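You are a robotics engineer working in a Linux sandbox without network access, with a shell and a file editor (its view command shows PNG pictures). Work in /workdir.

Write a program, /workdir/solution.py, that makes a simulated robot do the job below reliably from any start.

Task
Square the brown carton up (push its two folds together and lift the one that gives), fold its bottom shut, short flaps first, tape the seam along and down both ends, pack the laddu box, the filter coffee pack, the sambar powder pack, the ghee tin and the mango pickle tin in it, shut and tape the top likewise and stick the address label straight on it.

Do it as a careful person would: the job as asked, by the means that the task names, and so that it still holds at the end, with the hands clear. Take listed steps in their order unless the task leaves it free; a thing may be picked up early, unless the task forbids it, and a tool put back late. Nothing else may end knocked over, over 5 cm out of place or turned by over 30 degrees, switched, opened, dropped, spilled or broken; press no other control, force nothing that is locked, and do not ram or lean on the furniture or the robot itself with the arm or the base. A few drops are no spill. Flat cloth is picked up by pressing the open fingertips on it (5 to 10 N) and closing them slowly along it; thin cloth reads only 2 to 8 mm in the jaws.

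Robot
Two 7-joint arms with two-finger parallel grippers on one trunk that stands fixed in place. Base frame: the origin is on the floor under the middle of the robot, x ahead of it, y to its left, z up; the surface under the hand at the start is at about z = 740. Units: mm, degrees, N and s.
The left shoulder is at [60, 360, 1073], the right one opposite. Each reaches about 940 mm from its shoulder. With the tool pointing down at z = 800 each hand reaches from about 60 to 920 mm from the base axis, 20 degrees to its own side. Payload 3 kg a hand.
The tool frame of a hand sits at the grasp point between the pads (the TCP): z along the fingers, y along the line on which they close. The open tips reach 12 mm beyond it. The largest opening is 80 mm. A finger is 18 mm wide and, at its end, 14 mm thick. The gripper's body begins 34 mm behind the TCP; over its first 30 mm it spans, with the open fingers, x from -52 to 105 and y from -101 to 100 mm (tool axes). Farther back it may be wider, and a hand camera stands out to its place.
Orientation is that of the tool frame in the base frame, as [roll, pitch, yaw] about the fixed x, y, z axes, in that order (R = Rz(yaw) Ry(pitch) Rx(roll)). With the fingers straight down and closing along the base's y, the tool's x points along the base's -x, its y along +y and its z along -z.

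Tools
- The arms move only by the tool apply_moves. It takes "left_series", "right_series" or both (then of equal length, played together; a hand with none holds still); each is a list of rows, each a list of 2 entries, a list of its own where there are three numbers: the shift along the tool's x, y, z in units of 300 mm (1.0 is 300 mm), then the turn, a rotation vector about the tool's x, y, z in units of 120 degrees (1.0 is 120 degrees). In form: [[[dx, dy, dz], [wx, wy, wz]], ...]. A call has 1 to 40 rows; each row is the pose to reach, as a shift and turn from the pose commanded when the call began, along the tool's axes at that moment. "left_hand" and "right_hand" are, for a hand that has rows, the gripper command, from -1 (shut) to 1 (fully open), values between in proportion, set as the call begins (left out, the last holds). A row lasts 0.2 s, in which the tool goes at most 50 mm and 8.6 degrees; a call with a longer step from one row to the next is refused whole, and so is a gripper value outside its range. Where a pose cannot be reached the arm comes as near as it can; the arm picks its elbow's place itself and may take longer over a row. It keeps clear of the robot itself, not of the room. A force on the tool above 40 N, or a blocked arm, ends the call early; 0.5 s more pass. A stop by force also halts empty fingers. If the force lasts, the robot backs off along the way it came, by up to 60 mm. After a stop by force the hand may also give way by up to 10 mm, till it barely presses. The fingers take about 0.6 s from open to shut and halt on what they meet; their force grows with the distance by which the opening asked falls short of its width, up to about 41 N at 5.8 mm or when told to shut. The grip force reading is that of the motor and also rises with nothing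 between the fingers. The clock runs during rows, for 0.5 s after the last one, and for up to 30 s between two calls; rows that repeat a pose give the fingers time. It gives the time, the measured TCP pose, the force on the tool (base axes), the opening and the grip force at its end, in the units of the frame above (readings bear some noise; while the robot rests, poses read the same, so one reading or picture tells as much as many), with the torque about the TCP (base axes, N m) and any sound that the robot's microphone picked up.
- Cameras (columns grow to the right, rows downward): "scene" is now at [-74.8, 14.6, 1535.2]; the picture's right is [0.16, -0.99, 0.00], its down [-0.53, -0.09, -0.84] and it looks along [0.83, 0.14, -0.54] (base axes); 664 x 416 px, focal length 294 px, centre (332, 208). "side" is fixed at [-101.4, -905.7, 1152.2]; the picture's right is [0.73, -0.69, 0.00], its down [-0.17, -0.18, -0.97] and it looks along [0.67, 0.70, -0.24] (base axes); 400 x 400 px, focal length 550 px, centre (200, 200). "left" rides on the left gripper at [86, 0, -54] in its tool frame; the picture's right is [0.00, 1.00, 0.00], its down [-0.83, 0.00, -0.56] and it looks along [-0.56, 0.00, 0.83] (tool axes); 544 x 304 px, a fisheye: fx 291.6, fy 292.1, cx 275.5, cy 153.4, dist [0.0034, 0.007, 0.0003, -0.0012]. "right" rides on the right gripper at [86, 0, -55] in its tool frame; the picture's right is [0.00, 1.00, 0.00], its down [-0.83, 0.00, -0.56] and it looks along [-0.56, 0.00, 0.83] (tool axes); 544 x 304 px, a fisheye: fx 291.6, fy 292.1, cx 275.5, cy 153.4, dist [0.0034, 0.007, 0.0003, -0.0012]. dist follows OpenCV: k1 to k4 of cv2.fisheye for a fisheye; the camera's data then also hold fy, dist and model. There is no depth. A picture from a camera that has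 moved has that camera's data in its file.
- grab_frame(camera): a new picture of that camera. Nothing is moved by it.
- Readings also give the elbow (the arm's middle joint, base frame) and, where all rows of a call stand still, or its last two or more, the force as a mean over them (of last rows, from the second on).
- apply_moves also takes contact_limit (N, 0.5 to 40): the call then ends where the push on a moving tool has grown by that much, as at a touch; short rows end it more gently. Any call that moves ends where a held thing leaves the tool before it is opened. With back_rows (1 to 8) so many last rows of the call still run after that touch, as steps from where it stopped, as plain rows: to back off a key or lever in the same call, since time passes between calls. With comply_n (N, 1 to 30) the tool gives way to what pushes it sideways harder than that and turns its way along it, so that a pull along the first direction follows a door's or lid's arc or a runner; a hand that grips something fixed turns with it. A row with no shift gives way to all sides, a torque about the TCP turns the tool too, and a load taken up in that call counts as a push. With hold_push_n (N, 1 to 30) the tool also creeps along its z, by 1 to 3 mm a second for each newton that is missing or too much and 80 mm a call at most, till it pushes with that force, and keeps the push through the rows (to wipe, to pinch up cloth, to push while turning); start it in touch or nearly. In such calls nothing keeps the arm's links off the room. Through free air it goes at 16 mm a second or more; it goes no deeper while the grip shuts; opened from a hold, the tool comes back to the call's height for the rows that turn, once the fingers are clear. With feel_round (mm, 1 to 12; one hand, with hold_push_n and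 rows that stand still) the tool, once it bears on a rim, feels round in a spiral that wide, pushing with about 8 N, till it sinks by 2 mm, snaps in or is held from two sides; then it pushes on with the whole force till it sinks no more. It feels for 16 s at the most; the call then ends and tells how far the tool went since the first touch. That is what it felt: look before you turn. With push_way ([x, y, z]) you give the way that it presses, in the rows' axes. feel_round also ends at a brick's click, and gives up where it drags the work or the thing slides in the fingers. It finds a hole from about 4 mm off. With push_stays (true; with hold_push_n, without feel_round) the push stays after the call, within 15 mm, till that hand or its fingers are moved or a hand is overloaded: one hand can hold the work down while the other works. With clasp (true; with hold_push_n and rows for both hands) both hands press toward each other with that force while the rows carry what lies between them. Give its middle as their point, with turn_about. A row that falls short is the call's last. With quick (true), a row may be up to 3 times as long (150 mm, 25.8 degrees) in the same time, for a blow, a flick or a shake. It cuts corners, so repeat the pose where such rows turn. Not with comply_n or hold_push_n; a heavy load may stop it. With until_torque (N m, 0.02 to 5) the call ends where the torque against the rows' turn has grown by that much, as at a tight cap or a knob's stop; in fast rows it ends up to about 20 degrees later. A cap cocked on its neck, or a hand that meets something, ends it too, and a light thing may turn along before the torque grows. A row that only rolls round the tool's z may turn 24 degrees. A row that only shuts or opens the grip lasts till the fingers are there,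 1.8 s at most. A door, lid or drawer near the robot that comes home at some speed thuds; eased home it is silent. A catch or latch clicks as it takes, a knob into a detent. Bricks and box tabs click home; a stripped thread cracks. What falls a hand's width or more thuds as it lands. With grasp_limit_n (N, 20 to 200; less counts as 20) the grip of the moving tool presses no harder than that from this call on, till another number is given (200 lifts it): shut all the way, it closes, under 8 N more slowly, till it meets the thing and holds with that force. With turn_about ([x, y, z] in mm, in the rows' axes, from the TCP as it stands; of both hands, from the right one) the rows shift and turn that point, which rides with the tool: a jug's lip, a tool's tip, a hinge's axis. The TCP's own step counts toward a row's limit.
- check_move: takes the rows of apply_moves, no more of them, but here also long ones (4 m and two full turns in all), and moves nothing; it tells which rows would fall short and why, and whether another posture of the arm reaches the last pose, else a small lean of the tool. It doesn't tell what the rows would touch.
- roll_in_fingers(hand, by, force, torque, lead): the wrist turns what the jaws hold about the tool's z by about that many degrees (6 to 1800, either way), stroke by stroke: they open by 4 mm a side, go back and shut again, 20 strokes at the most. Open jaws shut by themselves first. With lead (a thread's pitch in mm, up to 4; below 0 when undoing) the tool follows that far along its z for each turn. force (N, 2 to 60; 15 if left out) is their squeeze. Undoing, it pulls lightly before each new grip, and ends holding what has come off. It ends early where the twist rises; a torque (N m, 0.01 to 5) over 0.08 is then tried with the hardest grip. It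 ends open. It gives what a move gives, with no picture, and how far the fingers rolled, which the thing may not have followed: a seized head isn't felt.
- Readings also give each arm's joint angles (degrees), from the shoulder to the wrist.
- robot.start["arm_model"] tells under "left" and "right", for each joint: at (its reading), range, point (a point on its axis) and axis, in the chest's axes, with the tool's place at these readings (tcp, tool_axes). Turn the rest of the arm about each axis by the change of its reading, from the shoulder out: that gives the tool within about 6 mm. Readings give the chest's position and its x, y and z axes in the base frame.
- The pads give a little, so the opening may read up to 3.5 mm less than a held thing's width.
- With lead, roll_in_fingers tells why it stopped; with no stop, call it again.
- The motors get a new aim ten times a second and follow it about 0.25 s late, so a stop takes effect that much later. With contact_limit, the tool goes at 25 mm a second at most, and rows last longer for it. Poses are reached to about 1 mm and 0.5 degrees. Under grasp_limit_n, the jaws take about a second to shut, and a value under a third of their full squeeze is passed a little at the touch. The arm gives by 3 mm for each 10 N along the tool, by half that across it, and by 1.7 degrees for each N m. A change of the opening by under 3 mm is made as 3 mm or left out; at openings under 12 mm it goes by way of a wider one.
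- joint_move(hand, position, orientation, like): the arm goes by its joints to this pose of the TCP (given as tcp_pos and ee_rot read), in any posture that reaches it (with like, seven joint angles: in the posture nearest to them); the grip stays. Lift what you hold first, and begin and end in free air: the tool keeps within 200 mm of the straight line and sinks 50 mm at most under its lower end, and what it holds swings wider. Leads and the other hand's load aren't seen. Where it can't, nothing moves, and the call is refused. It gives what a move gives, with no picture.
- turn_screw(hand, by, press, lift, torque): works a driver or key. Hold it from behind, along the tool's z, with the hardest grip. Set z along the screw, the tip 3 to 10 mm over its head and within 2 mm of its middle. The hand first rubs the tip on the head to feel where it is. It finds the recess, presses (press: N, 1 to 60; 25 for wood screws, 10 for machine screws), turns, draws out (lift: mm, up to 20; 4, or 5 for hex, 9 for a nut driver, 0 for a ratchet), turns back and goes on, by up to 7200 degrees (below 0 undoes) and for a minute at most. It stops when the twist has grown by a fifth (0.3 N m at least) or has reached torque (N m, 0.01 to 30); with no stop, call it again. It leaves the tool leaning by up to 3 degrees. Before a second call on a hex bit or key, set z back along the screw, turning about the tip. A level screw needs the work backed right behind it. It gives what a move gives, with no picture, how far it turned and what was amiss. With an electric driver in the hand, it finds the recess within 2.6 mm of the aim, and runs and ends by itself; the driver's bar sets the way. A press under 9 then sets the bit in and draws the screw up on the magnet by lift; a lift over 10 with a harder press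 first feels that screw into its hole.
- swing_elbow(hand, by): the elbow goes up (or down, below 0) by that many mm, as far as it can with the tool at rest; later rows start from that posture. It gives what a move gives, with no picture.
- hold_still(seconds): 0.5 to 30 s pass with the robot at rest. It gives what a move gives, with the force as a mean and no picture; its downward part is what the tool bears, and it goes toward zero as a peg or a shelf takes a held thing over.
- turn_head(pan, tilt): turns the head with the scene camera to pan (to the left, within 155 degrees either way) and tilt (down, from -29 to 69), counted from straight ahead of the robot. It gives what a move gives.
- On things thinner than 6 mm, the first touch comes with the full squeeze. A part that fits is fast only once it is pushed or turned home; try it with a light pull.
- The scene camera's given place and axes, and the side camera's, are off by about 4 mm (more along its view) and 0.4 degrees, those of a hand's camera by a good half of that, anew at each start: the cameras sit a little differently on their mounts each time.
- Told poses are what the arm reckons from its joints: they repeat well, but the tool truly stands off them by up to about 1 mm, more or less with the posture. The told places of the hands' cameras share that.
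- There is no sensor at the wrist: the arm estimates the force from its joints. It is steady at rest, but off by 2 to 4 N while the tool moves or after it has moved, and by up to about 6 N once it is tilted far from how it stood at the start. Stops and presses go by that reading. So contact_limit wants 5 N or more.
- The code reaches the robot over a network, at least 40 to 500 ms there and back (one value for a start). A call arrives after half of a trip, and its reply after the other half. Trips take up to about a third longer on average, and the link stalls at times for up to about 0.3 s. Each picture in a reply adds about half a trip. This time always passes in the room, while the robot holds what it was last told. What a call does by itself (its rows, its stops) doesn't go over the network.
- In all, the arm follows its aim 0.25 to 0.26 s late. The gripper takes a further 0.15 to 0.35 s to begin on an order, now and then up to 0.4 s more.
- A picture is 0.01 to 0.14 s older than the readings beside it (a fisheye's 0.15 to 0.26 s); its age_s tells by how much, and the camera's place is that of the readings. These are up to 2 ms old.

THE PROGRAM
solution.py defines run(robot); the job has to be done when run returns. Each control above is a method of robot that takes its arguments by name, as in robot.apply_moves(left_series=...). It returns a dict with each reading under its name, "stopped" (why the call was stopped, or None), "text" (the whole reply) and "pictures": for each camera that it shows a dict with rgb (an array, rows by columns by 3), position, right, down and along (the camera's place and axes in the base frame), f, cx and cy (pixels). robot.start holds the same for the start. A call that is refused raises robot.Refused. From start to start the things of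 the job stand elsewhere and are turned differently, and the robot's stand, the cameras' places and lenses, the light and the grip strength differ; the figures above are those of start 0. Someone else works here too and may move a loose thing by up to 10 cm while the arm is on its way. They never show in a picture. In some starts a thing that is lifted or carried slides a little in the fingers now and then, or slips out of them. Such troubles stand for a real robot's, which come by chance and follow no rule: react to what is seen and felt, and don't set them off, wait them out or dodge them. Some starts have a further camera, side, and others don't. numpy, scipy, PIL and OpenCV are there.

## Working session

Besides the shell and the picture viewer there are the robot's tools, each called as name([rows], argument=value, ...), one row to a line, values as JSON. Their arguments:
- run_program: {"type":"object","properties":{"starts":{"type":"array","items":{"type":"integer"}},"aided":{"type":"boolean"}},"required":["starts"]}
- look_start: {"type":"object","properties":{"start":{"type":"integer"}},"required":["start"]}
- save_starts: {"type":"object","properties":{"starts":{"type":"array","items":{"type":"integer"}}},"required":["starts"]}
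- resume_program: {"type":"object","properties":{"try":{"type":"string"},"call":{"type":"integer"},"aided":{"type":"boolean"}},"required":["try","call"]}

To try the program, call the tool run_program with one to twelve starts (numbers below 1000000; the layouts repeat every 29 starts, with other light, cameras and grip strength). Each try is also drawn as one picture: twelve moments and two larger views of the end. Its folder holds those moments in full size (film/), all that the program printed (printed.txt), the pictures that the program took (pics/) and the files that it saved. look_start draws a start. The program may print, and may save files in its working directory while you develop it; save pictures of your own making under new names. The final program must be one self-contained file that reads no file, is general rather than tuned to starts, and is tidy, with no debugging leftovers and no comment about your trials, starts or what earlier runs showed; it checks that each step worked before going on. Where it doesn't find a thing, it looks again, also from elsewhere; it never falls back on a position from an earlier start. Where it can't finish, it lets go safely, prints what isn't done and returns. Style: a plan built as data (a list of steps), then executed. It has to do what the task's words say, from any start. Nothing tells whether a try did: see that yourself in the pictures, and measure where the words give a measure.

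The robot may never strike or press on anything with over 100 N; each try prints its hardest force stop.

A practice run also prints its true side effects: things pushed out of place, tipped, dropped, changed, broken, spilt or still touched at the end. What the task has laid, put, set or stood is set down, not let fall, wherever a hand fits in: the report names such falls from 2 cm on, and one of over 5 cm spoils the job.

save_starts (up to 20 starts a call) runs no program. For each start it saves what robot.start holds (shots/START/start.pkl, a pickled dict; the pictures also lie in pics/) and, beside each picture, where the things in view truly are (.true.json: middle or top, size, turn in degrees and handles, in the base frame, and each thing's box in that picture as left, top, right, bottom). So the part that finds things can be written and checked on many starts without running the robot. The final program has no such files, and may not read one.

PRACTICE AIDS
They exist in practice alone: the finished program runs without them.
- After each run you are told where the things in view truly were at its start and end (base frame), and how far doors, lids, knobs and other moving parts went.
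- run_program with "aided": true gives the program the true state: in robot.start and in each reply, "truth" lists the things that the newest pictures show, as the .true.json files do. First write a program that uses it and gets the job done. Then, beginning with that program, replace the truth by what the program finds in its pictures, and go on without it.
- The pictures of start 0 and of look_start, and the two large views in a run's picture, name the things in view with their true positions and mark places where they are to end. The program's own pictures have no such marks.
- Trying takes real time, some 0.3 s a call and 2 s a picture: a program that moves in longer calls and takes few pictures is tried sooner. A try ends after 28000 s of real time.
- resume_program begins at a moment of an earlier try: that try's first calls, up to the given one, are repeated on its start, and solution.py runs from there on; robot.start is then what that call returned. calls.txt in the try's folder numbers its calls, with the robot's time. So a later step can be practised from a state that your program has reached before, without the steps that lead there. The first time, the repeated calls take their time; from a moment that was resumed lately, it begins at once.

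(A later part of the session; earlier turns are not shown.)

```bash
cd /workdir && cat src/g_flaps.py src/h_tape.py
```

```text
# --------------------------------------------------------------------- flaps
# These poses are given in the frame of the carton's rim. Side 1 is left, or far.


def touching(turn, finger, point, normal):
    """The pose in which the fingertip, at finger along the tool's y, touches a plane at a point."""
    depth = np.abs(turn.T @ normal) @ (9, 7, 7)
    return Pose(point + normal * depth - turn @ vec(0, finger, 5), turn)


def on_short_flap(side, folded, out, turn, finger, gap=0):
    """A fingertip on the outer face of a short flap, out mm from its crease."""
    along, normal = vec(0, -side * sin(folded), cos(folded)), vec(0, side * cos(folded), sin(folded))
    return touching(turn, finger, vec(0, side * 110, -4) + out * along + (4 + gap) * normal, normal)


def folding_short(folded, out, gap=0, beside=0):
    """Both hands on the short flaps, the left one nearer and the right one farther by beside."""
    return [on_short_flap(side, folded, out, rot(X, -side * 30) @ DOWN, -side * 47, gap).moved(x=-side * beside)
            for side in (1, -1)]


def pinching_long(side, folded, back=0):
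    """The right hand at the end of a long flap, with the flap between its jaws; it stays level at a spread flap."""
    out = np.interp(folded, (-55, -10, 20), (40, 58, 64))
    return Pose(vec(side * 75, -104 - back, -1) + rot(Y, -side * folded) @ vec(side * 2, 0, out),
                rot(Y, -side * max(folded, -10)) @ axes(Y, Z))


def holding_down(x, y, height, tilt=60):
    """The left hand's fingertips across the top, height above the shut flaps."""
    return touching(rot(X, tilt) @ axes(-Y, -Z), 0, vec(x, y, 4 + height), Z)


ON_BOTH_SHORT_FLAPS = Pose(vec(-42, 0, 11), DOWN)


def fold_upright_short_flaps(body, rim):
    """Overbend both short flaps, so that they stay low enough for the left hand to press both."""
    start = folding_short(0, 44, 15)
    body.move_both(rim, [raised(start, 110), start], jaws=80, mm=25)
    body.move_both(rim, [folding_short(folded, 44 - folded / 15) for folded in range(0, 91, 15)], mm=8)
    body.move_both(rim, [folding_short(folded, 38) for folded in (105, 120, 135, 145)], mm=4)
    body.move_both(rim, [folding_short(folded, 38) for folded in (125, 105, 90, 70, 50)], mm=10)
    left, right = raised(folding_short(40, 45), 70)
    body.move_both(rim, [(left, right), (left.moved(z=20), right.moved(0, -120, 20))])
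    body.move(left=[rim @ ON_BOTH_SHORT_FLAPS.moved(z=110), rim @ ON_BOTH_SHORT_FLAPS.moved(z=50)], mm=25)
    body.move(left=rim @ ON_BOTH_SHORT_FLAPS, mm=5)


def fold_spread_short_flaps(body, rim):
    """Fold both short flaps; the right hand keeps its flap down until the left hand presses both."""
    start = folding_short(-65, 88, 8)
    body.move_both(rim, [raised(start, 110), start], jaws=80, mm=25)
    arc = ((-60, 72, 12), (-45, 62, 8), (-20, 58, 3), (0, 58), (15, 58), (30, 58), (45, 58),
           (60, 56, 0, 14), (75, 54, 0, 28), (90, 52, 0, 42))
    body.move_both(rim, [folding_short(*step) for step in arc], mm=8)
    body.move_both(rim, [folding_short(100, 50, 0, 42), folding_short(108, 48, 0, 42)], mm=4)
    keeping = folding_short(96, 45, 0, 42)[1]
    rising = [folding_short(folded, 52, 0, 42)[0] for folded in (90, 70, 50, 35)]
    rising.append(on_short_flap(1, 30, 60, DOWN, 47, 10).moved(x=-42))
    body.move(left=[rim @ pose for pose in rising], right=rim @ keeping, mm=10)
    pressing = [on_short_flap(1, folded, 60, DOWN, 47).moved(x=-42) for folded in (35, 50, 65, 80)]
    body.move(left=[rim @ pose for pose in pressing + [ON_BOTH_SHORT_FLAPS]], mm=8)
    body.move(right=[rim @ keeping.moved(0, -20, 25), rim @ keeping.moved(0, -90, 90)])


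def fold_long_flap(body, rim, side, rest):
    upright = -min(rest, 10)
    body.move(right=rim @ pinching_long(side, -rest, 50), jaws=70)
    body.move(right=[rim @ pinching_long(side, folded) for folded in np.linspace(-rest, upright, 3)], mm=10)
    body.grip("right", 0)
    if body.width("right") < 1.5:
        raise Trouble("the flap is not in the jaws")
    body.move(right=[rim @ pinching_long(side, folded) for folded in np.linspace(upright, 72, 14)], deg=7)


def release_long_flap(body, rim, side):
    body.grip("right", 10)
    body.move(right=rim @ pinching_long(side, 71, 30), mm=10)


def fold_shut(job, shape, height, fold_short_flaps):
    """Fold the short flaps, then the long ones; the left hand stays on them."""
    body = job.body
    found = sight_carton(job, shape)
    rim = found.frame.moved(z=height)
    near, far = found.joints[:2] or (0, 0)
    fold_short_flaps(body, rim)
    fold_long_flap(body, rim, 1, far)
    body.move(left=[rim @ ON_BOTH_SHORT_FLAPS.moved(z=70), rim @ holding_down(40, 130, 80),
                    rim @ holding_down(77, 92, 50, 30)], mm=20)
    body.move(left=rim @ holding_down(77, 92, 10, 30), mm=6)
    release_long_flap(body, rim, 1)
    body.move(left=rim @ holding_down(77, 92, -3, 30), right=rim @ pinching_long(1, 20, 35))
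    fold_long_flap(body, rim, -1, near)
    body.move(left=[rim @ holding_down(77, 92, 60, 30), rim @ holding_down(10, 50, 65)], mm=15)
    body.move(left=rim @ holding_down(10, 50, 13), mm=4)
    release_long_flap(body, rim, -1)
    body.move(left=[rim @ holding_down(5, 50, 0), rim @ holding_down(0, 48, -13)], mm=3)
    body.move(right=[rim @ Pose(vec(0, -170, 100), rot(X, -10) @ axes(Y, Z)),
                     rim @ Pose(vec(0, -270, 150), rot(X, -50) @ rot(Y, 120) @ axes(Y, -Z)), HOME["right"]])


def hold_flaps_again(body, rim):
    """Press both folded long flaps down once more."""
    body.move(left=[rim @ holding_down(0, 90, 170), rim @ holding_down(0, 50, 75)], right=HOME["right"], jaws=80)
    body.move(left=[rim @ holding_down(0, 50, 5), rim @ holding_down(0, 48, -13)], mm=4)


def spreading_short(spread, out, gap=0):
    pair = []
    for side in (1, -1):
        along, normal = vec(0, side * sin(spread), cos(spread)), vec(0, -side * cos(spread), sin(spread))
        point = vec(0, side * HALF_LENGTH, -4) + out * along + (2 + gap) * normal
        pair.append(touching(rot(X, -side * 15) @ DOWN, -side * 47, point, normal))
    return pair


def spreading_long(spread, out, gap=0):
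    pair = []
    for side in (-1, 1):
        along, normal = vec(side * sin(spread), 0, cos(spread)), vec(-side * cos(spread), 0, sin(spread))
        turn = rot(X, side * 20) @ rot(Y, side * 10) @ axes(-Z, side * X)
        point = vec(side * HALF_WIDTH, 0, 0) + out * along + (2 + gap + 7 * abs(turn[:, 1] @ normal)) * normal
        pair.append(touching(turn, 0, point, normal))
    return pair


def spread_flaps(job):
    """Bend the four top flaps outward, two opposite ones at a time, so that a hand fits in."""
    body = job.body
    rim = sight_carton(job, UPRIGHT_OPEN).frame.moved(z=UPRIGHT_RIM)

    def bend(pushing, start, opening):
        body.move_both(rim, [raised(start, 80)], jaws=opening, hold=2)
        body.move_both(rim, [start], mm=10)
        body.move_both(rim, [pushing(0, 66)] + [pushing(spread, 58) for spread in range(15, 106, 15)], mm=10)
        body.move_both(rim, [pushing(spread, 58) for spread in (80, 55, 40)] + [raised(pushing(40, 58), 130)], mm=15)

    bend(spreading_short, spreading_short(0, 60, 15), 80)
    start = spreading_long(0, 68, 10)
    body.move(left=rim @ Pose(vec(-60, 150, 170), start[0].R),
              right=[rim @ Pose(vec(60, -200, 170), rot(Z, 90) @ DOWN), rim @ Pose(vec(70, -120, 170), start[1].R)], jaws=0)
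    bend(spreading_long, start, 0)
    body.move(left=HOME["left"], right=Pose(vec(720, -330, 1080), rot(Z, 90) @ DOWN), jaws=80)
    body.go_home()
    if min(sight_carton(job, UPRIGHT_SPREAD).joints) < 25:
        raise Trouble("the flaps have sprung back")


def draw_carton_left(job):
    """Hook two fingertips behind the left wall and draw the packed carton to where the arms cross freely over it."""
    body = job.body
    body.go_home()
    rim = sight_carton(job, UPRIGHT_SPREAD).frame.moved(z=UPRIGHT_RIM)
    goal = TOP_SPOT.moved(z=UPRIGHT_RIM)
    turn = rot(X, 10) @ rot(Z, 90) @ DOWN
    hooked = touching(turn, 0, vec(0, 110, -12), -Y)
    free = hooked.moved(y=-14)
    body.move(left=HOME["left"].moved(y=120), right=(rim @ free).level(1050), jaws={"right": 70})
    body.move(right=rim @ free.moved(z=40))
    body.move(right=[rim @ free, rim @ hooked, goal @ hooked], mm=8, deg=2)
    body.move(right=[goal @ free, goal @ free.moved(z=130)], mm=20)
    job.places["carton"] = TOP_SPOT
    body.move(right=HOME["right"], jaws=80)

# ---------------------------------------------------------------------- tape

GUN_LEAN = rot(Y, -18.5)  # the handle then rests against the hand, so that the gun cannot sag
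GUN_GRIP = Pose(vec(0, 0, 29), DOWN @ GUN_LEAN)
OFF_THE_ROLL = GUN_GRIP.inverse() @ GUN_GRIP.moved(-12, 0, 5)
AGAINST_THE_ROLL = GUN_GRIP.inverse() @ GUN_GRIP.moved(x=9)
ROLLER = vec(-173, -33, 0)
TAIL = 45
BRACING = rot(vec(0.6, 0.8, 0), -3) @ rot(Z, -55) @ DOWN
GUN_WAYPOINT = Pose(vec(680, -420, 1080), rot(Z, -15) @ rot(X, -50) @ rot(Z, 10) @ GUN_GRIP.R)


def rolling(y, height, pitch):
    """The right hand's pose for the gun's roller at y along the seam, the gun pitch degrees below level."""
    turn = axes(X, vec(0, cos(pitch), sin(pitch)))
    return Pose(vec(0, y, height) - turn @ ROLLER, turn @ GUN_LEAN)


def roll(body, rim, *steps, **options):
    body.move(right=[rim @ rolling(*step) for step in steps], **options)


def take_gun(job):
    """Slide the open jaws along the handle until they push the roll, so that the grip is always the same."""
    body = job.body
    frame = sight(job, "tape gun", TAPE_GUN, lambda gun: {"right": viewing(gun.at(vec(10, 10, 30)), 290, gun.yaw)}).frame
    grip = frame @ GUN_GRIP
    behind = grip @ OFF_THE_ROLL
    body.move(right=[behind.moved(z=115), behind.moved(z=30)], jaws=50)
    if body.move(right=behind, mm=10, contact_limit=10):
        raise Trouble("the hand has landed on the tape gun")
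    snug = grip @ AGAINST_THE_ROLL
    body.move(right=[grip.moved(z=5), grip, snug], mm=3)
    body.grip("right", 0, hold=5, grasp_limit_n=200)
    under_camera = RED.share(cv2.cvtColor(body.picture("right").rgb[:20], cv2.COLOR_RGB2HSV)).mean()
    note('handle', under_camera)
    if not 18 < body.width("right") < 26 or under_camera < 0.2:
        raise Trouble("the tape gun is not gripped next to its roll")
    job.holding["right"] = Held("tape gun", body.width("right"), job.dropped.pop("tape gun", grip))
    body.move(right=snug.moved(z=200), mm=20)
    body.move(right=GUN_WAYPOINT, deg=6)


def return_gun(job):
    body, grip, floor = job.body, job.holding["right"].origin, job.places["carton"]
    if body.aim["right"].R[0, 2] > 0.9:
        roll(body, floor, (min(230, floor.local(body.aim["right"].p)[1]), 345, 85), (-200, 345, 85))
    body.move(right=[GUN_WAYPOINT, grip.moved(z=200), grip.moved(z=25)], deg=6)
    body.move(right=grip.moved(z=-3), mm=4, contact_limit=8)
    body.grip("right", 50)
    del job.holding["right"]
    job.places["tape gun"] = grip @ GUN_GRIP.inverse()
    body.move(right=[grip.moved(z=5), grip @ OFF_THE_ROLL, (grip @ OFF_THE_ROLL).moved(z=250)])


def roll_on_wall(body, rim, side, start, pitch):
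    """Set the roller on an end wall and roll a first stretch, pressing harder until tape is heard to run."""
    end = start + 20 * np.sign(-25 - start)
    for depth in range(116, 103, -4):
        roll(body, rim, (side * depth, start, pitch), mm=3)
        roll(body, rim, (side * depth, end, pitch), mm=3)
        if body.heard("rip"):
            return side * depth
        roll(body, rim, (side * 135, end, pitch), (side * 135, start, pitch), mm=10)
    raise Trouble("the tape does not take on the end wall")


def shows_tape(pictures, points):
    """Whether a strip that differs from the card on both its sides covers these points, given as rows across it."""
    contrasts = []
    for picture in pictures:
        colours, seen = picture.sample(points, cv2.blur(picture.rgb, (3, 3)))
        logs = np.log(colours + 0.01)
        card = (logs[:, 0] + logs[:, 3]) / 2
        contrasts.append(np.linalg.norm(logs[:, 1:3] - card[:, None], axis=2).min(1) * seen.all(1))
    note('tape', (np.max(contrasts, 0) * 100).astype(int))
    return np.sum(np.max(contrasts, 0) < 0.07) <= 1


def check_tape(job, shape, height):
    """Look at the seam from above and at each end wall from its side."""
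    body = job.body
    found = sight_carton(job, shape)
    rim = found.frame.moved(z=height)
    across = vec(-45, -9, 9, 45)[:, None] * X
    body.move(**{hand: viewing(rim.at(vec(0, 114 * side, -50)), 200, rim.yaw - 90 * side, 56)
                 for hand, side in zip(HANDS, (1, -1))}, jaws=80)
    stretches = {"seam": (found.pictures, block((0,), range(-104, 105, 8), (2,))),
                 **{hand + " end": ([body.picture(hand)], block((0,), (114 * side,), range(-10, -35, -4)))
                    for hand, side in zip(HANDS, (1, -1))}}
    body.move(**HOME)
    bare = [name for name, (pictures, line) in stretches.items() if not shows_tape(pictures, rim.at(line[:, None] + across))]
    if bare:
        raise Trouble("there is no tape on the " + " or the ".join(bare))


def tape_seam(job, shape, height):
    """While the left hand holds the carton: roll tape up the right end, along the seam and down the left end."""
    body = job.body
    if body.aim["left"].p[2] > TABLE + height + 60:
        hold_flaps_again(body, sight_carton(job, shape).frame.moved(z=height))
    rim = sight_carton(job, shape, ["right"]).frame.moved(z=height)
    take_gun(job)

    roll(body, rim, (-170, 36, 85), deg=6)
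    roll(body, rim, (-170, -TAIL, 85), (-140, -TAIL, 85), mm=15)
    wall = roll_on_wall(body, rim, -1, -TAIL, 85)
    roll(body, rim, (wall, 2, 85), (-118, 10, 85), (-112, 14, 85), (-104, 13, 85), (-96, 10, 85), (-60, 9, 85), mm=5)
    body.move(left=rim @ holding_down(0, 50, 20), mm=5)
    body.move(left=[rim @ holding_down(0, 90, 60), rim @ holding_down(0, 300, 100), ASIDE], mm=25)
    roll(body, rim, (-20, 9, 70), (20, 9, 55), (60, 9, 45), (105, 9, 45), mm=6, deg=3)
    roll(body, rim, (112, 12, 45), (134, 12, 35), (134, -8, 16), mm=5, deg=3)

    brace = Pose(rim.at(vec(0, 64, 6)), BRACING)
    around = [Pose(vec(560, 400, 1230), BRACING), Pose(vec(600, 30, 1200), BRACING), brace.moved(z=90)]
    try:
        body.move(left=around + [brace.moved(z=28)], right=body.aim["right"], jaws=0)
        body.move(left=brace, right=body.aim["right"], mm=4)
        wall = roll_on_wall(body, rim, 1, -8, 16)
        roll(body, rim, (wall, -TAIL, 16), (135, -TAIL, 16), mm=4)
    finally:
        body.move(left=around[::-1])

    roll(body, rim, *[(y, -TAIL, pitch) for y, pitch in ((140, 40), (150, 55), (165, 70), (180, 85), (230, 85))], mm=10)
    return_gun(job)
    body.go_home()
    check_tape(job, shape, height)
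```

```bash
cd /workdir && cat src/i_goods.py src/j_label.py src/z_plan.py
```

```text
# --------------------------------------------------------------------- goods

CAMERA_FAR = axes(-Z, X)
OVER_PARKING = Pose(vec(650, 230, 1080), rot(Y, -20) @ CAMERA_FAR)
BITE = 3
REACHES, LEANS = (795, 825, 852, 872, 888), (5, 15, 25, 35, 45)
LANES = ((FLAT_SPOT, 48, 225), (FLAT_SPOT, 140, 200), (WORK_SPOT, 70, 245))  # frame, half width, extent to the left


def aloft(hand, pose):
    """High above a pose, and drawn in a little where the arm is near its full stretch."""
    distance, heading = reach_of(hand, pose)
    return pose.level(990).moved(*-max(0, distance - 780) / 3 * vec(cos(heading), sin(heading)))


def grip_on(good, lean):
    """The hand's pose in the frame of a thing that it holds by its top."""
    return Pose(vec(0, 0, good.size[2] - BITE), rot(Y, -lean) @ CAMERA_FAR)


def facing(good, hand, frame):
    """The thing's frame, turned as far as its shape or the wrist's range asks."""
    heading = reach_of(hand, frame)[1]
    turn = 5 if good.round else max(-16, wrap(frame.yaw - heading - 55, 180) + 55)
    return spot(*frame.p[:2], heading + turn)


def is_handy(good, frame):
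    """Whether the thing stands clear of the work, where the left hand can take it to pack it."""
    outline = frame.at(good.shape.parts()[0][1])
    in_the_way = any(abs(x) < half_width and y < extent
                     for lane, half_width, extent in LANES for x, y, _ in lane.local(outline))
    return (not in_the_way and WORK_SPOT.local(frame.p)[1] > 270
            and reach_of("left", frame)[0] < np.interp(good.lean, LEANS, REACHES))


def way_to_take(good, frame):
    """The hand that reaches the thing, and how far it leans."""
    distances = {hand: reach_of(hand, frame)[0] for hand in HANDS}
    hand = "left" if distances["left"] < max(REACHES[-1], distances["right"]) else "right"
    return hand, max(good.lean, np.interp(distances[hand], REACHES, LEANS))


def turn_camera_far(body, hand):
    if body.aim[hand].R[0, 0] < 0:
        side = 1 if hand == "left" else -1
        body.move(**{hand: Pose(HOME[hand].p + vec(30, 40 * side, -100), rot(Z, -90 * side) @ DOWN)})


def sight_good(job, good):
    """Look at a thing from close above with the hand that can take it."""
    body = job.body
    hand, _ = way_to_take(good, job.places[good.name])
    if hand == "right":
        body.move(left=Pose(ASIDE.p, body.aim["left"].R))
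    turn_camera_far(body, hand)

    def hover(frame):
        return (facing(good, hand, frame) @ grip_on(good, way_to_take(good, frame)[1])).moved(z=120)

    body.move(**{hand: aloft(hand, hover(job.places[good.name]))}, jaws=80)
    return sight(job, good.name, good.shape, lambda frame: {hand: hover(frame)}).frame


def pick(job, good):
    """Grip the thing that has just been sighted and lift it; tells the hand and its pose on the thing."""
    body, frame = job.body, job.places[good.name]
    hand, lean = way_to_take(good, frame)
    pose = facing(good, hand, frame) @ grip_on(good, lean)
    body.move(**{hand: [pose.moved(z=60), pose.moved(z=25)]}, jaws=good.size[1] + 22)
    if body.move(**{hand: pose}, mm=10, contact_limit=8):
        raise Trouble(f"the hand has landed on the {good.name}")
    body.grip(hand, 0, hold=6, grasp_limit_n=20)
    if not -5 < body.width(hand) - good.size[1] < 2:
        raise Trouble(f"the {good.name} is not square in the jaws")
    gripped = fit([body.picture(hand)], good.shape, frame, 60, 0.5)
    note('gripped', frame.local(gripped.frame.p), round(gripped.match, 2), round(gripped.seen, 2))
    if gripped.match < 0.5 or np.linalg.norm(gripped.frame.p - frame.p) > 11:
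        raise Trouble(f"the {good.name} is not gripped by its middle")
    job.holding[hand] = Held(good.name, body.width(hand), pose)
    body.move(**{hand: [pose.moved(z=60), aloft(hand, pose)]}, mm=25)
    return hand, grip_on(good, lean)


def set_down(job, hand, pose):
    """Lower the held thing to a pose, or until it touches, let go and rise."""
    body = job.body
    body.move(**{hand: [aloft(hand, pose), pose.moved(z=130), pose.moved(z=50)]}, mm=25)
    body.move(**{hand: pose}, mm=6, contact_limit=6)
    body.grip(hand, job.holding.pop(hand).width + 11)
    body.move(**{hand: [pose.moved(z=130), aloft(hand, pose)]}, mm=20)


def free_place(job, good):
    """The nearest bare patch of table on which the thing would be handy."""
    body, frame = job.body, job.places[good.name]
    hand, lean = way_to_take(good, frame)
    turn_camera_far(body, "left")
    body.move(left=[body.aim["left"].level(1000), OVER_PARKING], jaws=80)
    view = Overhead(body.picture("left"), vec(680, 230, TABLE), 280, 4.0)
    _, saturation, value = cv2.split(cv2.medianBlur(view.hsv, 3))
    bare = (view.seen & (saturation < 0.2) & (value > 0.45) & (value < 1.5)).astype(np.uint8)
    bare |= cv2.dilate(view.outline([frame.at(good.shape.parts()[0][1])]), np.ones((7, 7))) & view.seen
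    for finger_room in (64, 52):
        footprint = np.ones((round((good.size[1] + finger_room) / view.step), round((good.size[0] + 28) / view.step)))
        points = view.points[cv2.erode(bare, footprint, borderValue=0) > 0]
        for point in sorted(points, key=lambda point: np.linalg.norm(point - frame.p)):
            place = spot(*point[:2], -12)
            if (540 < reach_of("left", place)[0] < 785 and reach_of(hand, place)[0] < np.interp(lean, LEANS, REACHES)
                    and is_handy(good, place.moved(y=-12))):
                return facing(good, hand, place)
    raise Trouble(f"there is no free place for the {good.name}")


def park(job, good):
    """Move a thing that is in the way, or too far off to be packed, to a handy place."""
    place = free_place(job, good)
    sight_good(job, good)
    hand, grip = pick(job, good)
    set_down(job, hand, place @ grip)
    job.places[good.name] = place
    if hand == "right":
        job.body.go_home("right")
    sight_good(job, good)


def clear_work_area(job):
    awkward = [good for good in GOODS if not is_handy(good, job.places[good.name])]
    for good in sorted(awkward, key=lambda good: way_to_take(good, job.places[good.name])[0] == "left"):
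        park(job, good)
    if awkward:
        job.body.move(left=job.body.aim["left"].level(1000))
        job.body.go_home()


def lies_packed(job, good, floor):
    """Whether the left camera sees the thing's top at its place in the carton."""
    length, width, height = good.size
    top = block(np.linspace(-0.3, 0.3, 9) * length, np.linspace(-0.3, 0.3, 9) * width, (height,)) + good.place
    colours, seen = job.body.picture("left").sample(floor.at(top)[None])
    share = good.colour._replace(saturation=0.3, white=0).share(cv2.cvtColor(colours, cv2.COLOR_RGB2HSV))
    return seen.any() and share[seen].mean() > 0.35


def fell_into_place(job, good):
    body = job.body
    floor = sight_carton(job, UPRIGHT_SPREAD).frame.moved(z=9)
    body.move(right=HOME["right"].moved(y=-80))
    turn_camera_far(body, "left")
    body.move(left=aloft("left", floor @ Pose(vec(*good.place), np.eye(3)) @ grip_on(good, good.lean)), jaws=80)
    return lies_packed(job, good, floor)


def pack(job, good):
    body = job.body
    if job.dropped.pop(good.name, None) and fell_into_place(job, good):
        return
    if not is_handy(good, sight_good(job, good)):
        park(job, good)
    hand, grip = pick(job, good)
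    floor = sight_carton(job, UPRIGHT_SPREAD, ["right"]).frame.moved(z=9)
    body.move(right=HOME["right"].moved(y=-80))
    low_edge = vec(0, np.sign(good.slant) * good.size[1] / 2, 0)
    turn = rot(X, -good.slant)
    slanted = Pose(vec(*good.place) + good.lift * Z + low_edge - turn @ low_edge, turn)
    set_down(job, hand, floor @ slanted @ grip)
    body.grip(hand, 80)
    if not lies_packed(job, good, floor):
        raise Trouble(f"the {good.name} is not at its place in the carton")

# --------------------------------------------------------------------- label

LABEL_HAND = axes(rot(Y, 55) @ X, Y)
LABEL_ASIDE = -32


def under_label(along, height, opening):
    """In the label's frame: the lower fingertip along mm past its near edge and height above it."""
    tip = vec(along - 57, 0, FEEDER_HEIGHT + height)
    return Pose(tip - LABEL_HAND @ vec(0, -opening / 2, 12), LABEL_HAND)


def clear_lane(job):
    """Push the carton to the left until the hand has room behind the label."""
    frame = sight_carton(job, UPRIGHT_SHUT).frame
    label = job.places["address label"]
    corners = label.local(frame.at(block((-79, 79), (-114,), (0,))))
    distance = (75 - corners[:, 1].min()) / cos(frame.yaw - label.yaw)
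    if distance > 0:
        shove(job, distance)


def peel_label(job):
    """Slip a finger under the label's free end, pinch it and lift the label off its feeder."""
    body = job.body
    body.move(left=ASIDE)
    label = sight(job, "address label", LABEL,
                  lambda frame: {"right": viewing(frame.at(vec(0, 0, FEEDER_HEIGHT)), 230, 0, 42)}).frame
    body.move(right=label @ under_label(-15, 110, 40), jaws=40)
    body.move(right=label @ under_label(-15, -20, 40), mm=15)
    body.move(right=[label @ under_label(12, -20, 40), label @ under_label(14, 2, 40)], mm=4)
    body.move(right=label @ under_label(18, 8, 16), jaws=16, mm=3)
    held = under_label(20, 12, 0)
    body.move(right=label @ held, jaws=0, mm=2, hold=3)
    body.move(right=[label @ held.moved(*shift) for shift in ((0, 0, 25), (-20, 0, 60), (-40, 0, 120))], mm=5)
    body.move(right=label @ held.moved(-40, 0, 200), mm=20)
    if fit([body.picture("right")], LABEL, label).match > LABEL.least_match:
        raise Trouble("the label has stayed on its feeder")


def sight_stuck_label(job):
    """The frames of the carton and of the label on its top."""
    found = sight_carton(job, UPRIGHT_SHUT)
    label = fit(found.pictures, STUCK_LABEL, found.frame @ spot(LABEL_ASIDE, 0, 90, 0))
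    note('label', found.frame.local(label.frame.p), wrap(label.frame.yaw - found.frame.yaw, 180), label.match)
    if label.match < STUCK_LABEL.least_match:
        raise Trouble("the label is not on the carton")
    return found.frame, label.frame


def stick_label(job):
    """Lay the label lengthwise on the near half of the top; the left hand pins it while the right one lets go."""
    body = job.body
    clear_lane(job)
    top = sight_carton(job, UPRIGHT_SHUT).frame.moved(z=STUCK_LABEL.height)
    peel_label(job)

    def laying(y, height):
        return top @ Pose(vec(LABEL_ASIDE, y, height), rot(Z, 90) @ LABEL_HAND)

    def pinning(y, height):
        return top @ holding_down(LABEL_ASIDE, y, height, 55)

    body.move(right=laying(11, 140), mm=20)
    body.move(right=[laying(*step) for step in ((11, 94), (-2, 83), (-17, 70), (-33, 48), (-41, 32))], mm=4)
    body.move(left=[pinning(150, 150), pinning(54, 35)], jaws=30)
    body.move(left=[pinning(42, 8), pinning(42, -9)], mm=4)
    body.grip("right", 10)
    body.move(right=laying(-70, 30), mm=3)
    body.move(right=[laying(-130, 70), laying(-130, 150)], mm=15)
    body.move(left=[pinning(42, 30), pinning(100, 170)], mm=20)
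    body.go_home()
    sight_stuck_label(job)


def press_label(job):
    """Dab the label down all over, and see that it lies straight."""
    body = job.body
    _, label = sight_stuck_label(job)
    turn = rot(Z, wrap(label.yaw - 90, 180) + 90) @ DOWN
    dabs = [Pose(label.at(vec(x, 0, STUCK_LABEL.height + 12)), turn) for x in (0, 24, 46, -24, -46)]
    body.move(left=ASIDE, right=dabs[0].moved(z=60), jaws={"right": 34})
    body.move(right=[dab.moved(z=z) for dab in dabs for z in (12, 2, -4, -4, 12)], mm=5)
    body.move(right=dabs[-1].moved(z=200))
    body.go_home()
    carton, label = sight_stuck_label(job)
    body.move(**HOME, jaws=80)
    if abs(wrap(label.yaw - carton.yaw, 90)) > 6:
        raise Trouble("the label is not straight")

# ---------------------------------------------------------------------- plan


class Step(NamedTuple):
    name: str
    action: object
    arguments: tuple = ()
    tries: int = 2


PLAN = [
    Step("find the things", survey),
    Step("clear the work area", clear_work_area, tries=4),
    Step("square the carton up", square_up, tries=3),
    Step("stand the carton bottom up", stand_bottom_up),
    Step("fold the bottom shut", fold_shut, (UPTURNED_OPEN, UPTURNED_RIM, fold_upright_short_flaps)),
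    Step("tape the bottom", tape_seam, (UPTURNED_SHUT, UPTURNED_RIM), 4),
    Step("turn the carton upright", turn_upright),
    Step("spread the top flaps", spread_flaps),
    *[Step(f"pack the {good.name}", pack, (good,), 4) for good in GOODS],
    Step("draw the carton to the left", draw_carton_left),
    Step("fold the top shut", fold_shut, (UPRIGHT_SPREAD, UPRIGHT_RIM, fold_spread_short_flaps)),
    Step("tape the top", tape_seam, (UPRIGHT_SHUT, UPRIGHT_RIM), 4),
    Step("stick the label on", stick_label, tries=3),
    Step("press the label down", press_label),
]


def let_go(job):
    """Back both hands out, put back what they still hold, and bring them to rest."""
    body = job.body
    for hand, held in list(job.holding.items()):
        body.grip(hand, 0, hold=5)
        if abs(body.width(hand) - held.width) > 6:
            job.dropped[held.name] = job.holding.pop(hand).origin
    for hand in HANDS:
        pose = body.pose(hand)
        with suppress(Trouble):
            if hand not in job.holding and pose.p[2] < 1050:
                body.grip(hand, min(80, body.width(hand) + 14))
                if pose.R[2, 2] > -0.7:
                    body.move(**{hand: pose.moved(*-40 * pose.R[:, 2])}, mm=15)
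        with suppress(Trouble):
            rise = 90 if hand in job.holding else max(0, 1050 - body.aim[hand].p[2])
            body.move(**{hand: body.aim[hand].moved(z=rise)}, mm=15)
    if job.holding and "left" not in job.holding:
        body.move(left=Pose(ASIDE.p, body.aim["left"].R))
    for hand, held in list(job.holding.items()):
        if held.name == "tape gun":
            return_gun(job)
        else:
            set_down(job, hand, held.origin)
    body.go_home()


def carry_out(job, step):
    """Try a step until it works, letting go after each failure and searching for what is lost."""
    troubles = Trouble, job.body.robot.Refused
    sought = {}
    for _ in range(step.tries):
        try:
            if sought:
                search_table(job, sought)
            step.action(job, *step.arguments)
            return True
        except troubles as trouble:
            print(f"Trouble in '{step.name}': {trouble}")
            sought = getattr(trouble, "sought", {})
        for _ in range(3):
            try:
                let_go(job)
                break
            except troubles as trouble:
                print(f"Trouble in letting go: {trouble}")
        else:
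            break
    return False


def run(robot):
    job = Job(robot)
    for index, step in enumerate(PLAN):
        if not carry_out(job, step):
            print("Not done: " + "; ".join(left.name for left in PLAN[index:]))
            return
    print("The carton is packed, taped and labelled.")
```

```bash
cd /workdir && cat dev/shim.py dev/runner.py; cat mk.sh res.sh lg.sh; cat tools/ed.py; cat tools/sum.py
```

```text
# ---- development shim
import pickle,json,time,os,traceback,sys
np.set_printoptions(precision=1,suppress=True,linewidth=200)
LOG=open('log.txt','w'); TR={}; CNT=[0]
def log(*a): print(*a,file=LOG,flush=True)
def ii(a): return '['+','.join(str(int(round(x))) for x in a)+']'
def angs():
    c=TR.get('brown carton')
    s=f"C{ii(c['centre'])}{c['yaw']+90:.0f}"+(f"t{c['tilt']}" if c['tilt'] not in(0,90) else '')+' ' if c else ''
    return s+' '.join(''.join(w[0] for w in n.split()[2:])+f"={t['now']:.0f}" for n,t in sorted(FRESH.items()) if 'now' in t and abs(t['now'])>2 and abs(t['now']-90)>1.5 and 'back wall' not in n and 'right wall' not in n)
FRESH={}; LAST={}
def moves():
    s=''
    for n,t in FRESH.items():
        if 'carton' in n: continue
        p=np.array(t['centre']); o=LAST.get(n)
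        if o is None or np.linalg.norm(p-o[0])>3 or t['tilt']!=o[1]:
            if o is not None: s+=f" {n.split()[0][:3]}{ii(p)}{t['yaw']:.0f}"+(f"t{t['tilt']}" if t['tilt'] else '')
            LAST[n]=(p,t['tilt'])
    return s
class Proxy:
    def __init__(s,r): s._r=r; s.start=r.start; s.Refused=r.Refused
    def __getattr__(s,name):
        def call(**kw):
            try: r=getattr(s._r,name)(**kw)
            except s.Refused as e: log('REFUSED',name,e); raise
            CNT[0]+=1
            if 'truth' in r and name=='grab_frame' : FRESH.clear(); FRESH.update({t['name']:t for t in r['truth']}); TR.update(FRESH)
            elif 'truth' in r: FRESH.clear(); FRESH.update({t['name']:t for t in r['truth']}); TR.update(FRESH)
            if name=='joint_move': h=kw['hand']; log(f"#{CNT[0]} J{h[0]}",ii(r[h+'_joint angles']),r['stopped'] or '')
            if name=='grab_frame' and 'truth' in r: json.dump(r['truth'],open(f'truth_{CNT[0]:03d}.json','w'))
            if name=='grab_frame':
                p=r['pictures'][kw['camera']]; nm=f"p{CNT[0]:03d}_{kw['camera']}"; cv2.imwrite(nm+'.png',p['rgb'][:,:,::-1])
                d={k:np.asarray(v).tolist() for k,v in p.items() if k!='rgb'}; b=JOB[0].body; d['grey']=np.asarray(b.grey.get(kw['camera'],[])).tolist(); d['w']=b.reply.get(kw['camera']+'_grip_width',80); json.dump(d,open(nm+'.json','w'))
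            return r
        return call
_play=Body.play
def play(s,rows,options):
    t=time.time(); n=CNT[0]
    try: return _play(s,rows,options)
    finally:
        if CNT[0]>n:
            r=s.reply; line=f"#{CNT[0]}"
            for h in HANDS:
                F=s.force(h)
                if h not in rows[0]:
                    if np.linalg.norm(F)>8: line+=f" ({h[0]}F{ii(F)})"
                    continue
                P=s.pose(h); e,ea=P.gap(rows[-1][h])
                line+=f" {h[0].upper()}{ii(P.p)}"+(f" e{ii(P.p-rows[-1][h].p)}/{ea:.0f}" if e>3 or ea>1.5 else '')+(f" F{ii(F)}" if np.linalg.norm(F)>4 else '')+(f" w{s.width(h):.1f}"+(f" g{r[h+'_gripper_force']:.0f}" if options.get(h+'_hand')==-1 else '') if h+'_hand' in options else '')+(f" q{ii(r[h+'_joint angles'])}" if ea>4 or e>12 else '')
            extra=[l for l in r['text'].split('\n') if not l.startswith(('clock','left_','right_','chest','head ','head:','pictures','truth','left joints','right joints','stops so','stopped in'))]
            log(line,'|',angs()+moves(),(r['stopped'] or '')[:90],*[e[:160].replace('rip, ','r') for e in extra])
Body.play=play
_fit=fit
def fit(pictures,shape,guess,*a,**k):
    s=_fit(pictures,shape,guess,*a,**k); FITS.append(s); return s
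FITS=[]; JOB=[None]
def note(*a): log('  ',*a)
def print(*a,**k):
    import builtins
    builtins.print(*a,**k)
    if 'file' not in k: builtins.print('!!',*a,file=LOG,flush=True)
def snap(cams=('scene','side')):
    for c in cams:
        try: JOB[0].body.robot.grab_frame(camera=c)
        except Exception as e: pass
def dump(o):
    if isinstance(o,Pose): return ('Pose',o.p,o.R)
    if isinstance(o,Held): return ('Held',)+tuple(dump(x) for x in o)
    if isinstance(o,dict): return {k:dump(v) for k,v in o.items()}
    return o
def undump(o):
    if isinstance(o,tuple) and o and isinstance(o[0],str) and o[0] in('Pose','Held'): return globals()[o[0]](*[undump(x) for x in o[1:]])
    if isinstance(o,dict): return {k:undump(v) for k,v in o.items()}
    return o
def mark(job,name):
    log(f'=== {name} @{CNT[0]} t={job.body.reply["clock"]:.0f} real={time.time()-T0:.0f}')
    st=dict(n=CNT[0],TR=TR,job=dump({k:v for k,v in vars(job).items() if k!='body'}),body=dump({k:v for k,v in vars(job.body).items() if k not in('robot','reply')}))
    pickle.dump(st,open(f'state_{CNT[0]:03d}.pkl','wb')); open('marks.txt','a').write(f'{CNT[0]} {name}\n')
T0=time.time()
def begin(robot):
    job=Job(Proxy(robot)); JOB[0]=job; cfg=json.load(open('/workdir/dev/cfg.json')); first=None
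    if robot.start['clock']>0:
        st=pickle.load(open(cfg['state'],'rb')); CNT[0]=st['n']; TR.update(st['TR']); vars(job).update(undump(st['job'])); vars(job.body).update(undump(st['body'])); first=cfg['first']
    return job,cfg,first
_recognise=recognise
def carton_truth(shape):
    c=FRESH.get('brown carton')
    if c is None: return None
    F=spot(*c['centre'][:2],wrap(c['yaw']+90,180))
    if shape is FLAT: return F@spot(0,-75,0,0)
    if shape is TUBE: return F
    return F@spot(77 if shape in(UPTURNED_OPEN,UPTURNED_SHUT) else -77,0,0,0)
def recognise(pictures,shape,guess=None):
    FITS.clear(); f=_recognise(pictures,shape,guess)
    name=[k for k,v in globals().items() if v is shape] or [g.name for g in GOODS if g.colour==shape.parts()[0][0]] or ['address label']; name=name[0]
    if guess is None: return f
    if f is None: note('see',name,'NONE',[(ii(x.frame.p[:2]),round(float(x.match),2),round(x.seen,2)) for x in FITS[-2:]]); return f
    t=FRESH.get({'LABEL':'address label'}.get(name,name)); F=spot(*t['centre'][:2],t['yaw']+90*('label' in t['name'])) if t else (carton_truth(shape) if name.isupper() and name not in('TAPE_GUN','LABEL') else None)
    d=np.linalg.norm(f.frame.p-guess.p)
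    note('see',name,ii(f.frame.p[:2]),f'{f.frame.yaw:.1f}',ii(f.joints) if f.joints else '',f'm{f.match:.2f} s{f.seen:.2f}',f"err{F.local(f.frame.p)[:2]} {wrap(f.frame.yaw-F.yaw,180):.1f}" if F else '',f'MOVED {d:.0f}' if d>25 else '')
    return f
def run(robot):
    job,cfg,first=begin(robot); names=[s.name for s in PLAN]
    global let_go
    _let_go=let_go
    def let_go(job): snap(); _let_go(job)
    for step in PLAN[names.index(first) if first else 0:]:
        mark(job,step.name)
        if step.name==cfg.get('stop'): snap(); return
        try:
            if not carry_out(job,step._replace(tries=min(step.tries,cfg.get('tries',9)))): log('FAIL',step.name); snap(); return
        except Exception as e:
            log('FAIL',traceback.format_exc(limit=-4)); snap(); return
        if step.name==names[0]: note({k[:5]:ii([*v.p[:2],v.yaw]) for k,v in job.places.items()})
    mark(job,'end'); snap()
#!/bin/bash
# mk.sh [experiment] : solution.py = src + shim + runner or experiment
cd /workdir; cat src/[a-z]_*.py dev/shim.py dev/${1:-runner}.py > solution.py; python3 -m py_compile solution.py
#!/bin/bash
# res.sh run 'step words' ['stop words'] : prepare a resume; res.sh - - 'stop words' only sets the stop
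cd /workdir; python3 - "$@" <<'P'
import sys,glob,json,re
exec(open('/workdir/tools/off.py').read()); exec(open('/workdir/src/z_plan.py').read()); cfg={}
if sys.argv[1]!='-':
    R=run_dir(sys.argv[1]); n,name=[l.strip().split(' ',1) for l in open(R+'/marks.txt') if sys.argv[2] in l][0]
    name=[s.name for s in PLAN if os.environ['FIRST'] in s.name][0] if 'FIRST' in os.environ else name
    cfg=dict(state=f'{R}/state_{int(n):03d}.pkl',first=name); print(R.split('/')[-1],n,name)
if len(sys.argv)>3: cfg['stop']=[s.name for s in PLAN if sys.argv[3] in s.name][0]
json.dump(cfg,open('/workdir/dev/cfg.json','w'))
P
#!/bin/bash
cd /workdir; R=$(ls -d runs/* | tail -1); cat ${RUN:-$R}/log.txt
import glob
def _p(p): return '/workdir/'+p if '/' in p else glob.glob(f'/workdir/src/{p}*')[0]
def sub(p,a,b):
    p=_p(p); s=open(p).read(); assert s.count(a)>=1,(p,a); open(p,'w').write(s.replace(a,b))
def between(p,a,b,new):
    p=_p(p); s=open(p).read(); i=s.index(a); j=s.index(b,i) if b else len(s); open(p,'w').write(s[:i]+new+s[j:])
import sys,glob,re
for n in sys.argv[1:]:
  for R in sorted(glob.glob(f'/workdir/runs/{int(n):03d}_*')):
    L=open(R+'/log.txt').read().splitlines(); m=[l for l in L if l.startswith('===')]; T='\n'.join(L)
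    print(R.split('/')[-1],m[-1],'grip',re.findall(r'w2[12]\.\d g(\d+)',T)[:1],'tube',re.findall(r'see TUBE \S+ \S+ (\S+)',T)[:1],'tape',[min(map(int,x.split())) for x in re.findall(r'tape \[(.*)\]',T)]); k=0
    for i,l in enumerate(L):
        c=lambda: ([x.split()[0] for x in L[:i] if x.startswith('#')] or ['#'])[-1]
        if l.startswith(('!!','FAIL')) or 'MOVED' in l or 'NONE' in l:
            k+=1
            if k<7: print('    ',c(),l[:150])
        elif l.startswith('   label'): print('  ',l[:60])
        elif re.search('heard:.*(thud|crack|clat|knock)',l): print('    ',l.split()[0],l[l.index('heard'):][:80])
```

```bash
cd /workdir && grep -l "left the tool" runs/0[6-9]*/log.txt | while read f; do echo $f; grep -n -B2 "left the tool" $f | grep -v '^--' | cut -c1-200 | head -12; done
```

```text
runs/070_start13/log.txt
247-#255 L[608,235,773] | C[740,-209,792]-16 btf=-51 ftf=-51 ltf=-52 lw=88 rtf=-52 
248-#256 L[608,235,773] w49.0 g18 | C[740,-209,792]-16 btf=-51 ftf=-51 ltf=-52 lw=88 rtf=-52 
249:#257 L[607,234,953] e[-2,-1,-37]/0 q[-18,7,29,138,-10,16,-172] | C[740,-209,792]-16 btf=-51 ftf=-51 ltf=-52 lw=88 rtf=-52 fil[607,239,758]-17 stopped in row 9 (left hand): the held thing left the 
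250:!! Trouble in 'pack the filter coffee pack': the arm stopped: stopped in row 9 (left hand): the held thing left the tool; the commanded pose is now the measured one
runs/074_start37/log.txt
198-#199 L[766,112,778] | C[739,-210,792]-16 ltf=-51 lw=88 rtf=-52 
199-#200 L[766,112,777] w53.5 g18 | C[739,-210,792]-16 ltf=-51 lw=88 rtf=-52 
200:#201 L[765,111,851] e[0,0,-139]/0 q[2,51,23,80,-24,49,-163] | C[739,-210,792]-16 ftf=-51 ltf=-51 lw=88 rtf=-52 stopped in row 4 (left hand): the held thing left the tool; the commanded pose is now
201:!! Trouble in 'pack the ghee tin': the arm stopped: stopped in row 4 (left hand): the held thing left the tool; the commanded pose is now the measured one
runs/075_start32/log.txt
82-#85 (lF[0,4,20]) R[721,-490,770] | C[581,-186,866]-5  red[750,-471,769]3 
83-#86 (lF[0,4,19]) R[722,-489,770] w22.0 g24 | C[581,-186,866]-5  
84:#87 (lF[-1,0,9]) R[722,-489,863] e[0,1,-106]/0 q[-16,32,5,113,7,18,-21] | C[582,-186,866]-5 bbf=81 fbf=84 red[749,-488,769]21 stopped in row 5 (right hand): the held thing left the tool; the comman
85:!! Trouble in 'tape the bottom': the arm stopped: stopped in row 5 (right hand): the held thing left the tool; the commanded pose is now the measured one
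294-#299 (lF[5,2,18]) R[718,-490,769] | C[756,-138,792]-3  
295-#300 (lF[5,2,18]) R[718,-490,769] w22.0 g24 | C[756,-138,792]-3  red[748,-471,769]3 
296:#301 (lF[-2,0,8]) R[718,-490,841] e[0,0,-128]/0 q[-18,34,7,113,4,15,-19] | C[756,-138,792]-3 btf=84 ftf=81 stopped in row 4 (right hand): the held thing left the tool; the commanded pose is now th
297:!! Trouble in 'tape the top': the arm stopped: stopped in row 4 (right hand): the held thing left the tool; the commanded pose is now the measured one
runs/079_start29/log.txt
98-   handle 0.45116264
99-#102 (lF[5,3,20]) R[758,-537,969] F[1,0,-5] | C[581,-187,866]-3  red[784,-514,969]12 
100:#103 (lF[2,0,9]) R[681,-421,1080] | C[582,-187,866]-3 bbf=80 fbf=83 stopped in row 9 (right hand): the held thing left the tool; the commanded pose is now the heard: thud
101:!! Trouble in 'tape the bottom': the arm stopped: stopped in row 9 (right hand): the held thing left the tool; the commanded pose is now the measured one
runs/079_start30/log.txt
83-#86 (lF[3,4,18]) R[778,-531,769] w22.1 g45 | C[581,-166,866]-5 lw=88 
84-   handle 0.63359016
85:#88 R[778,-531,892] e[0,0,-77]/0 q[-12,38,-1,97,2,27,-3] | C[582,-166,866]-5 bbf=80 fbf=84 lw=88 red[786,-522,769]7 stopped in row 7 (right hand): the held thing left the tool; the commanded pose i
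86:!! Trouble in 'tape the bottom': the arm stopped: stopped in row 7 (right hand): the held thing left the tool; the commanded pose is now the measured one
runs/079_start60/log.txt
103-#106 R[680,32,1047] F[1,-2,-7] | C[585,-173,866]-3 lw=88 red[678,13,1019]-102t89  heard: snap
104-#107 R[640,-396,1261] F[1,-1,-6] | C[585,-173,866]-3  red[638,-415,1233]-102t89 
105:#108 R[645,-399,1240] e[-99,110,446]/167 q[52,-27,-51,130,-123,27,-65] | C[585,-173,866]-3  stopped in row 3 (right hand): the held thing left the tool; the commanded pose is now the heard: thud
106:!! Trouble in 'tape the bottom': the arm stopped: stopped in row 3 (right hand): the held thing left the tool; the commanded pose is now the measured one
runs/080_start29/log.txt
17-#105 (lF[4,1,19]) R[733,-500,1006] | C[581,-187,866]-3  red[760,-480,999]6t16 
18-[-0.02, 0.19, 0.03] 22.1 210.0
19:#106 (lF[3,1,9]) R[708,-460,1042] | C[582,-187,866]-3 bbf=80 fbf=83 stopped in row 3 (right hand): the held thing left the tool; the commanded pose is now the heard: thud
40-head pan, tilt: [1.4, 42.0]
41-heard: thud
42:stopped in row 3 (right hand): the held thing left the tool; the commanded pose is now the measured one
runs/085_start29/log.txt
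26-#26 R[760,-541,969] F[0,2,-4] | C[691,-83,742]-13  red[786,-517,969]12 
27-#27 R[680,-421,1081] | C[691,-83,742]-13  red[710,-413,1063]-8t50 
28:#28 R[729,-503,1006] e[-23,40,212]/17 q[0,20,-11,109,-11,34,-12] | C[691,-83,742]-13  red[727,-590,769]47 stopped in row 8 (right hand): the held thing left the tool; the commanded pose is now the 
29:!! the arm stopped: stopped in row 8 (right hand): the held thing left the tool; the commanded pose is now the measured one
runs/085_start60/log.txt
38-#37 R[749,-508,769] w22.0 g23 | C[678,-86,742]7  
39-   handle 0.66088873
40:#39 R[749,-508,855] e[-1,0,-114]/0 q[-11,37,-1,105,9,20,-15] | C[678,-86,742]7  red[782,-501,769]1 stopped in row 5 (right hand): the held thing left the tool; the commanded pose is now the
41:!! the arm stopped: stopped in row 5 (right hand): the held thing left the tool; the commanded pose is now the measured one
```

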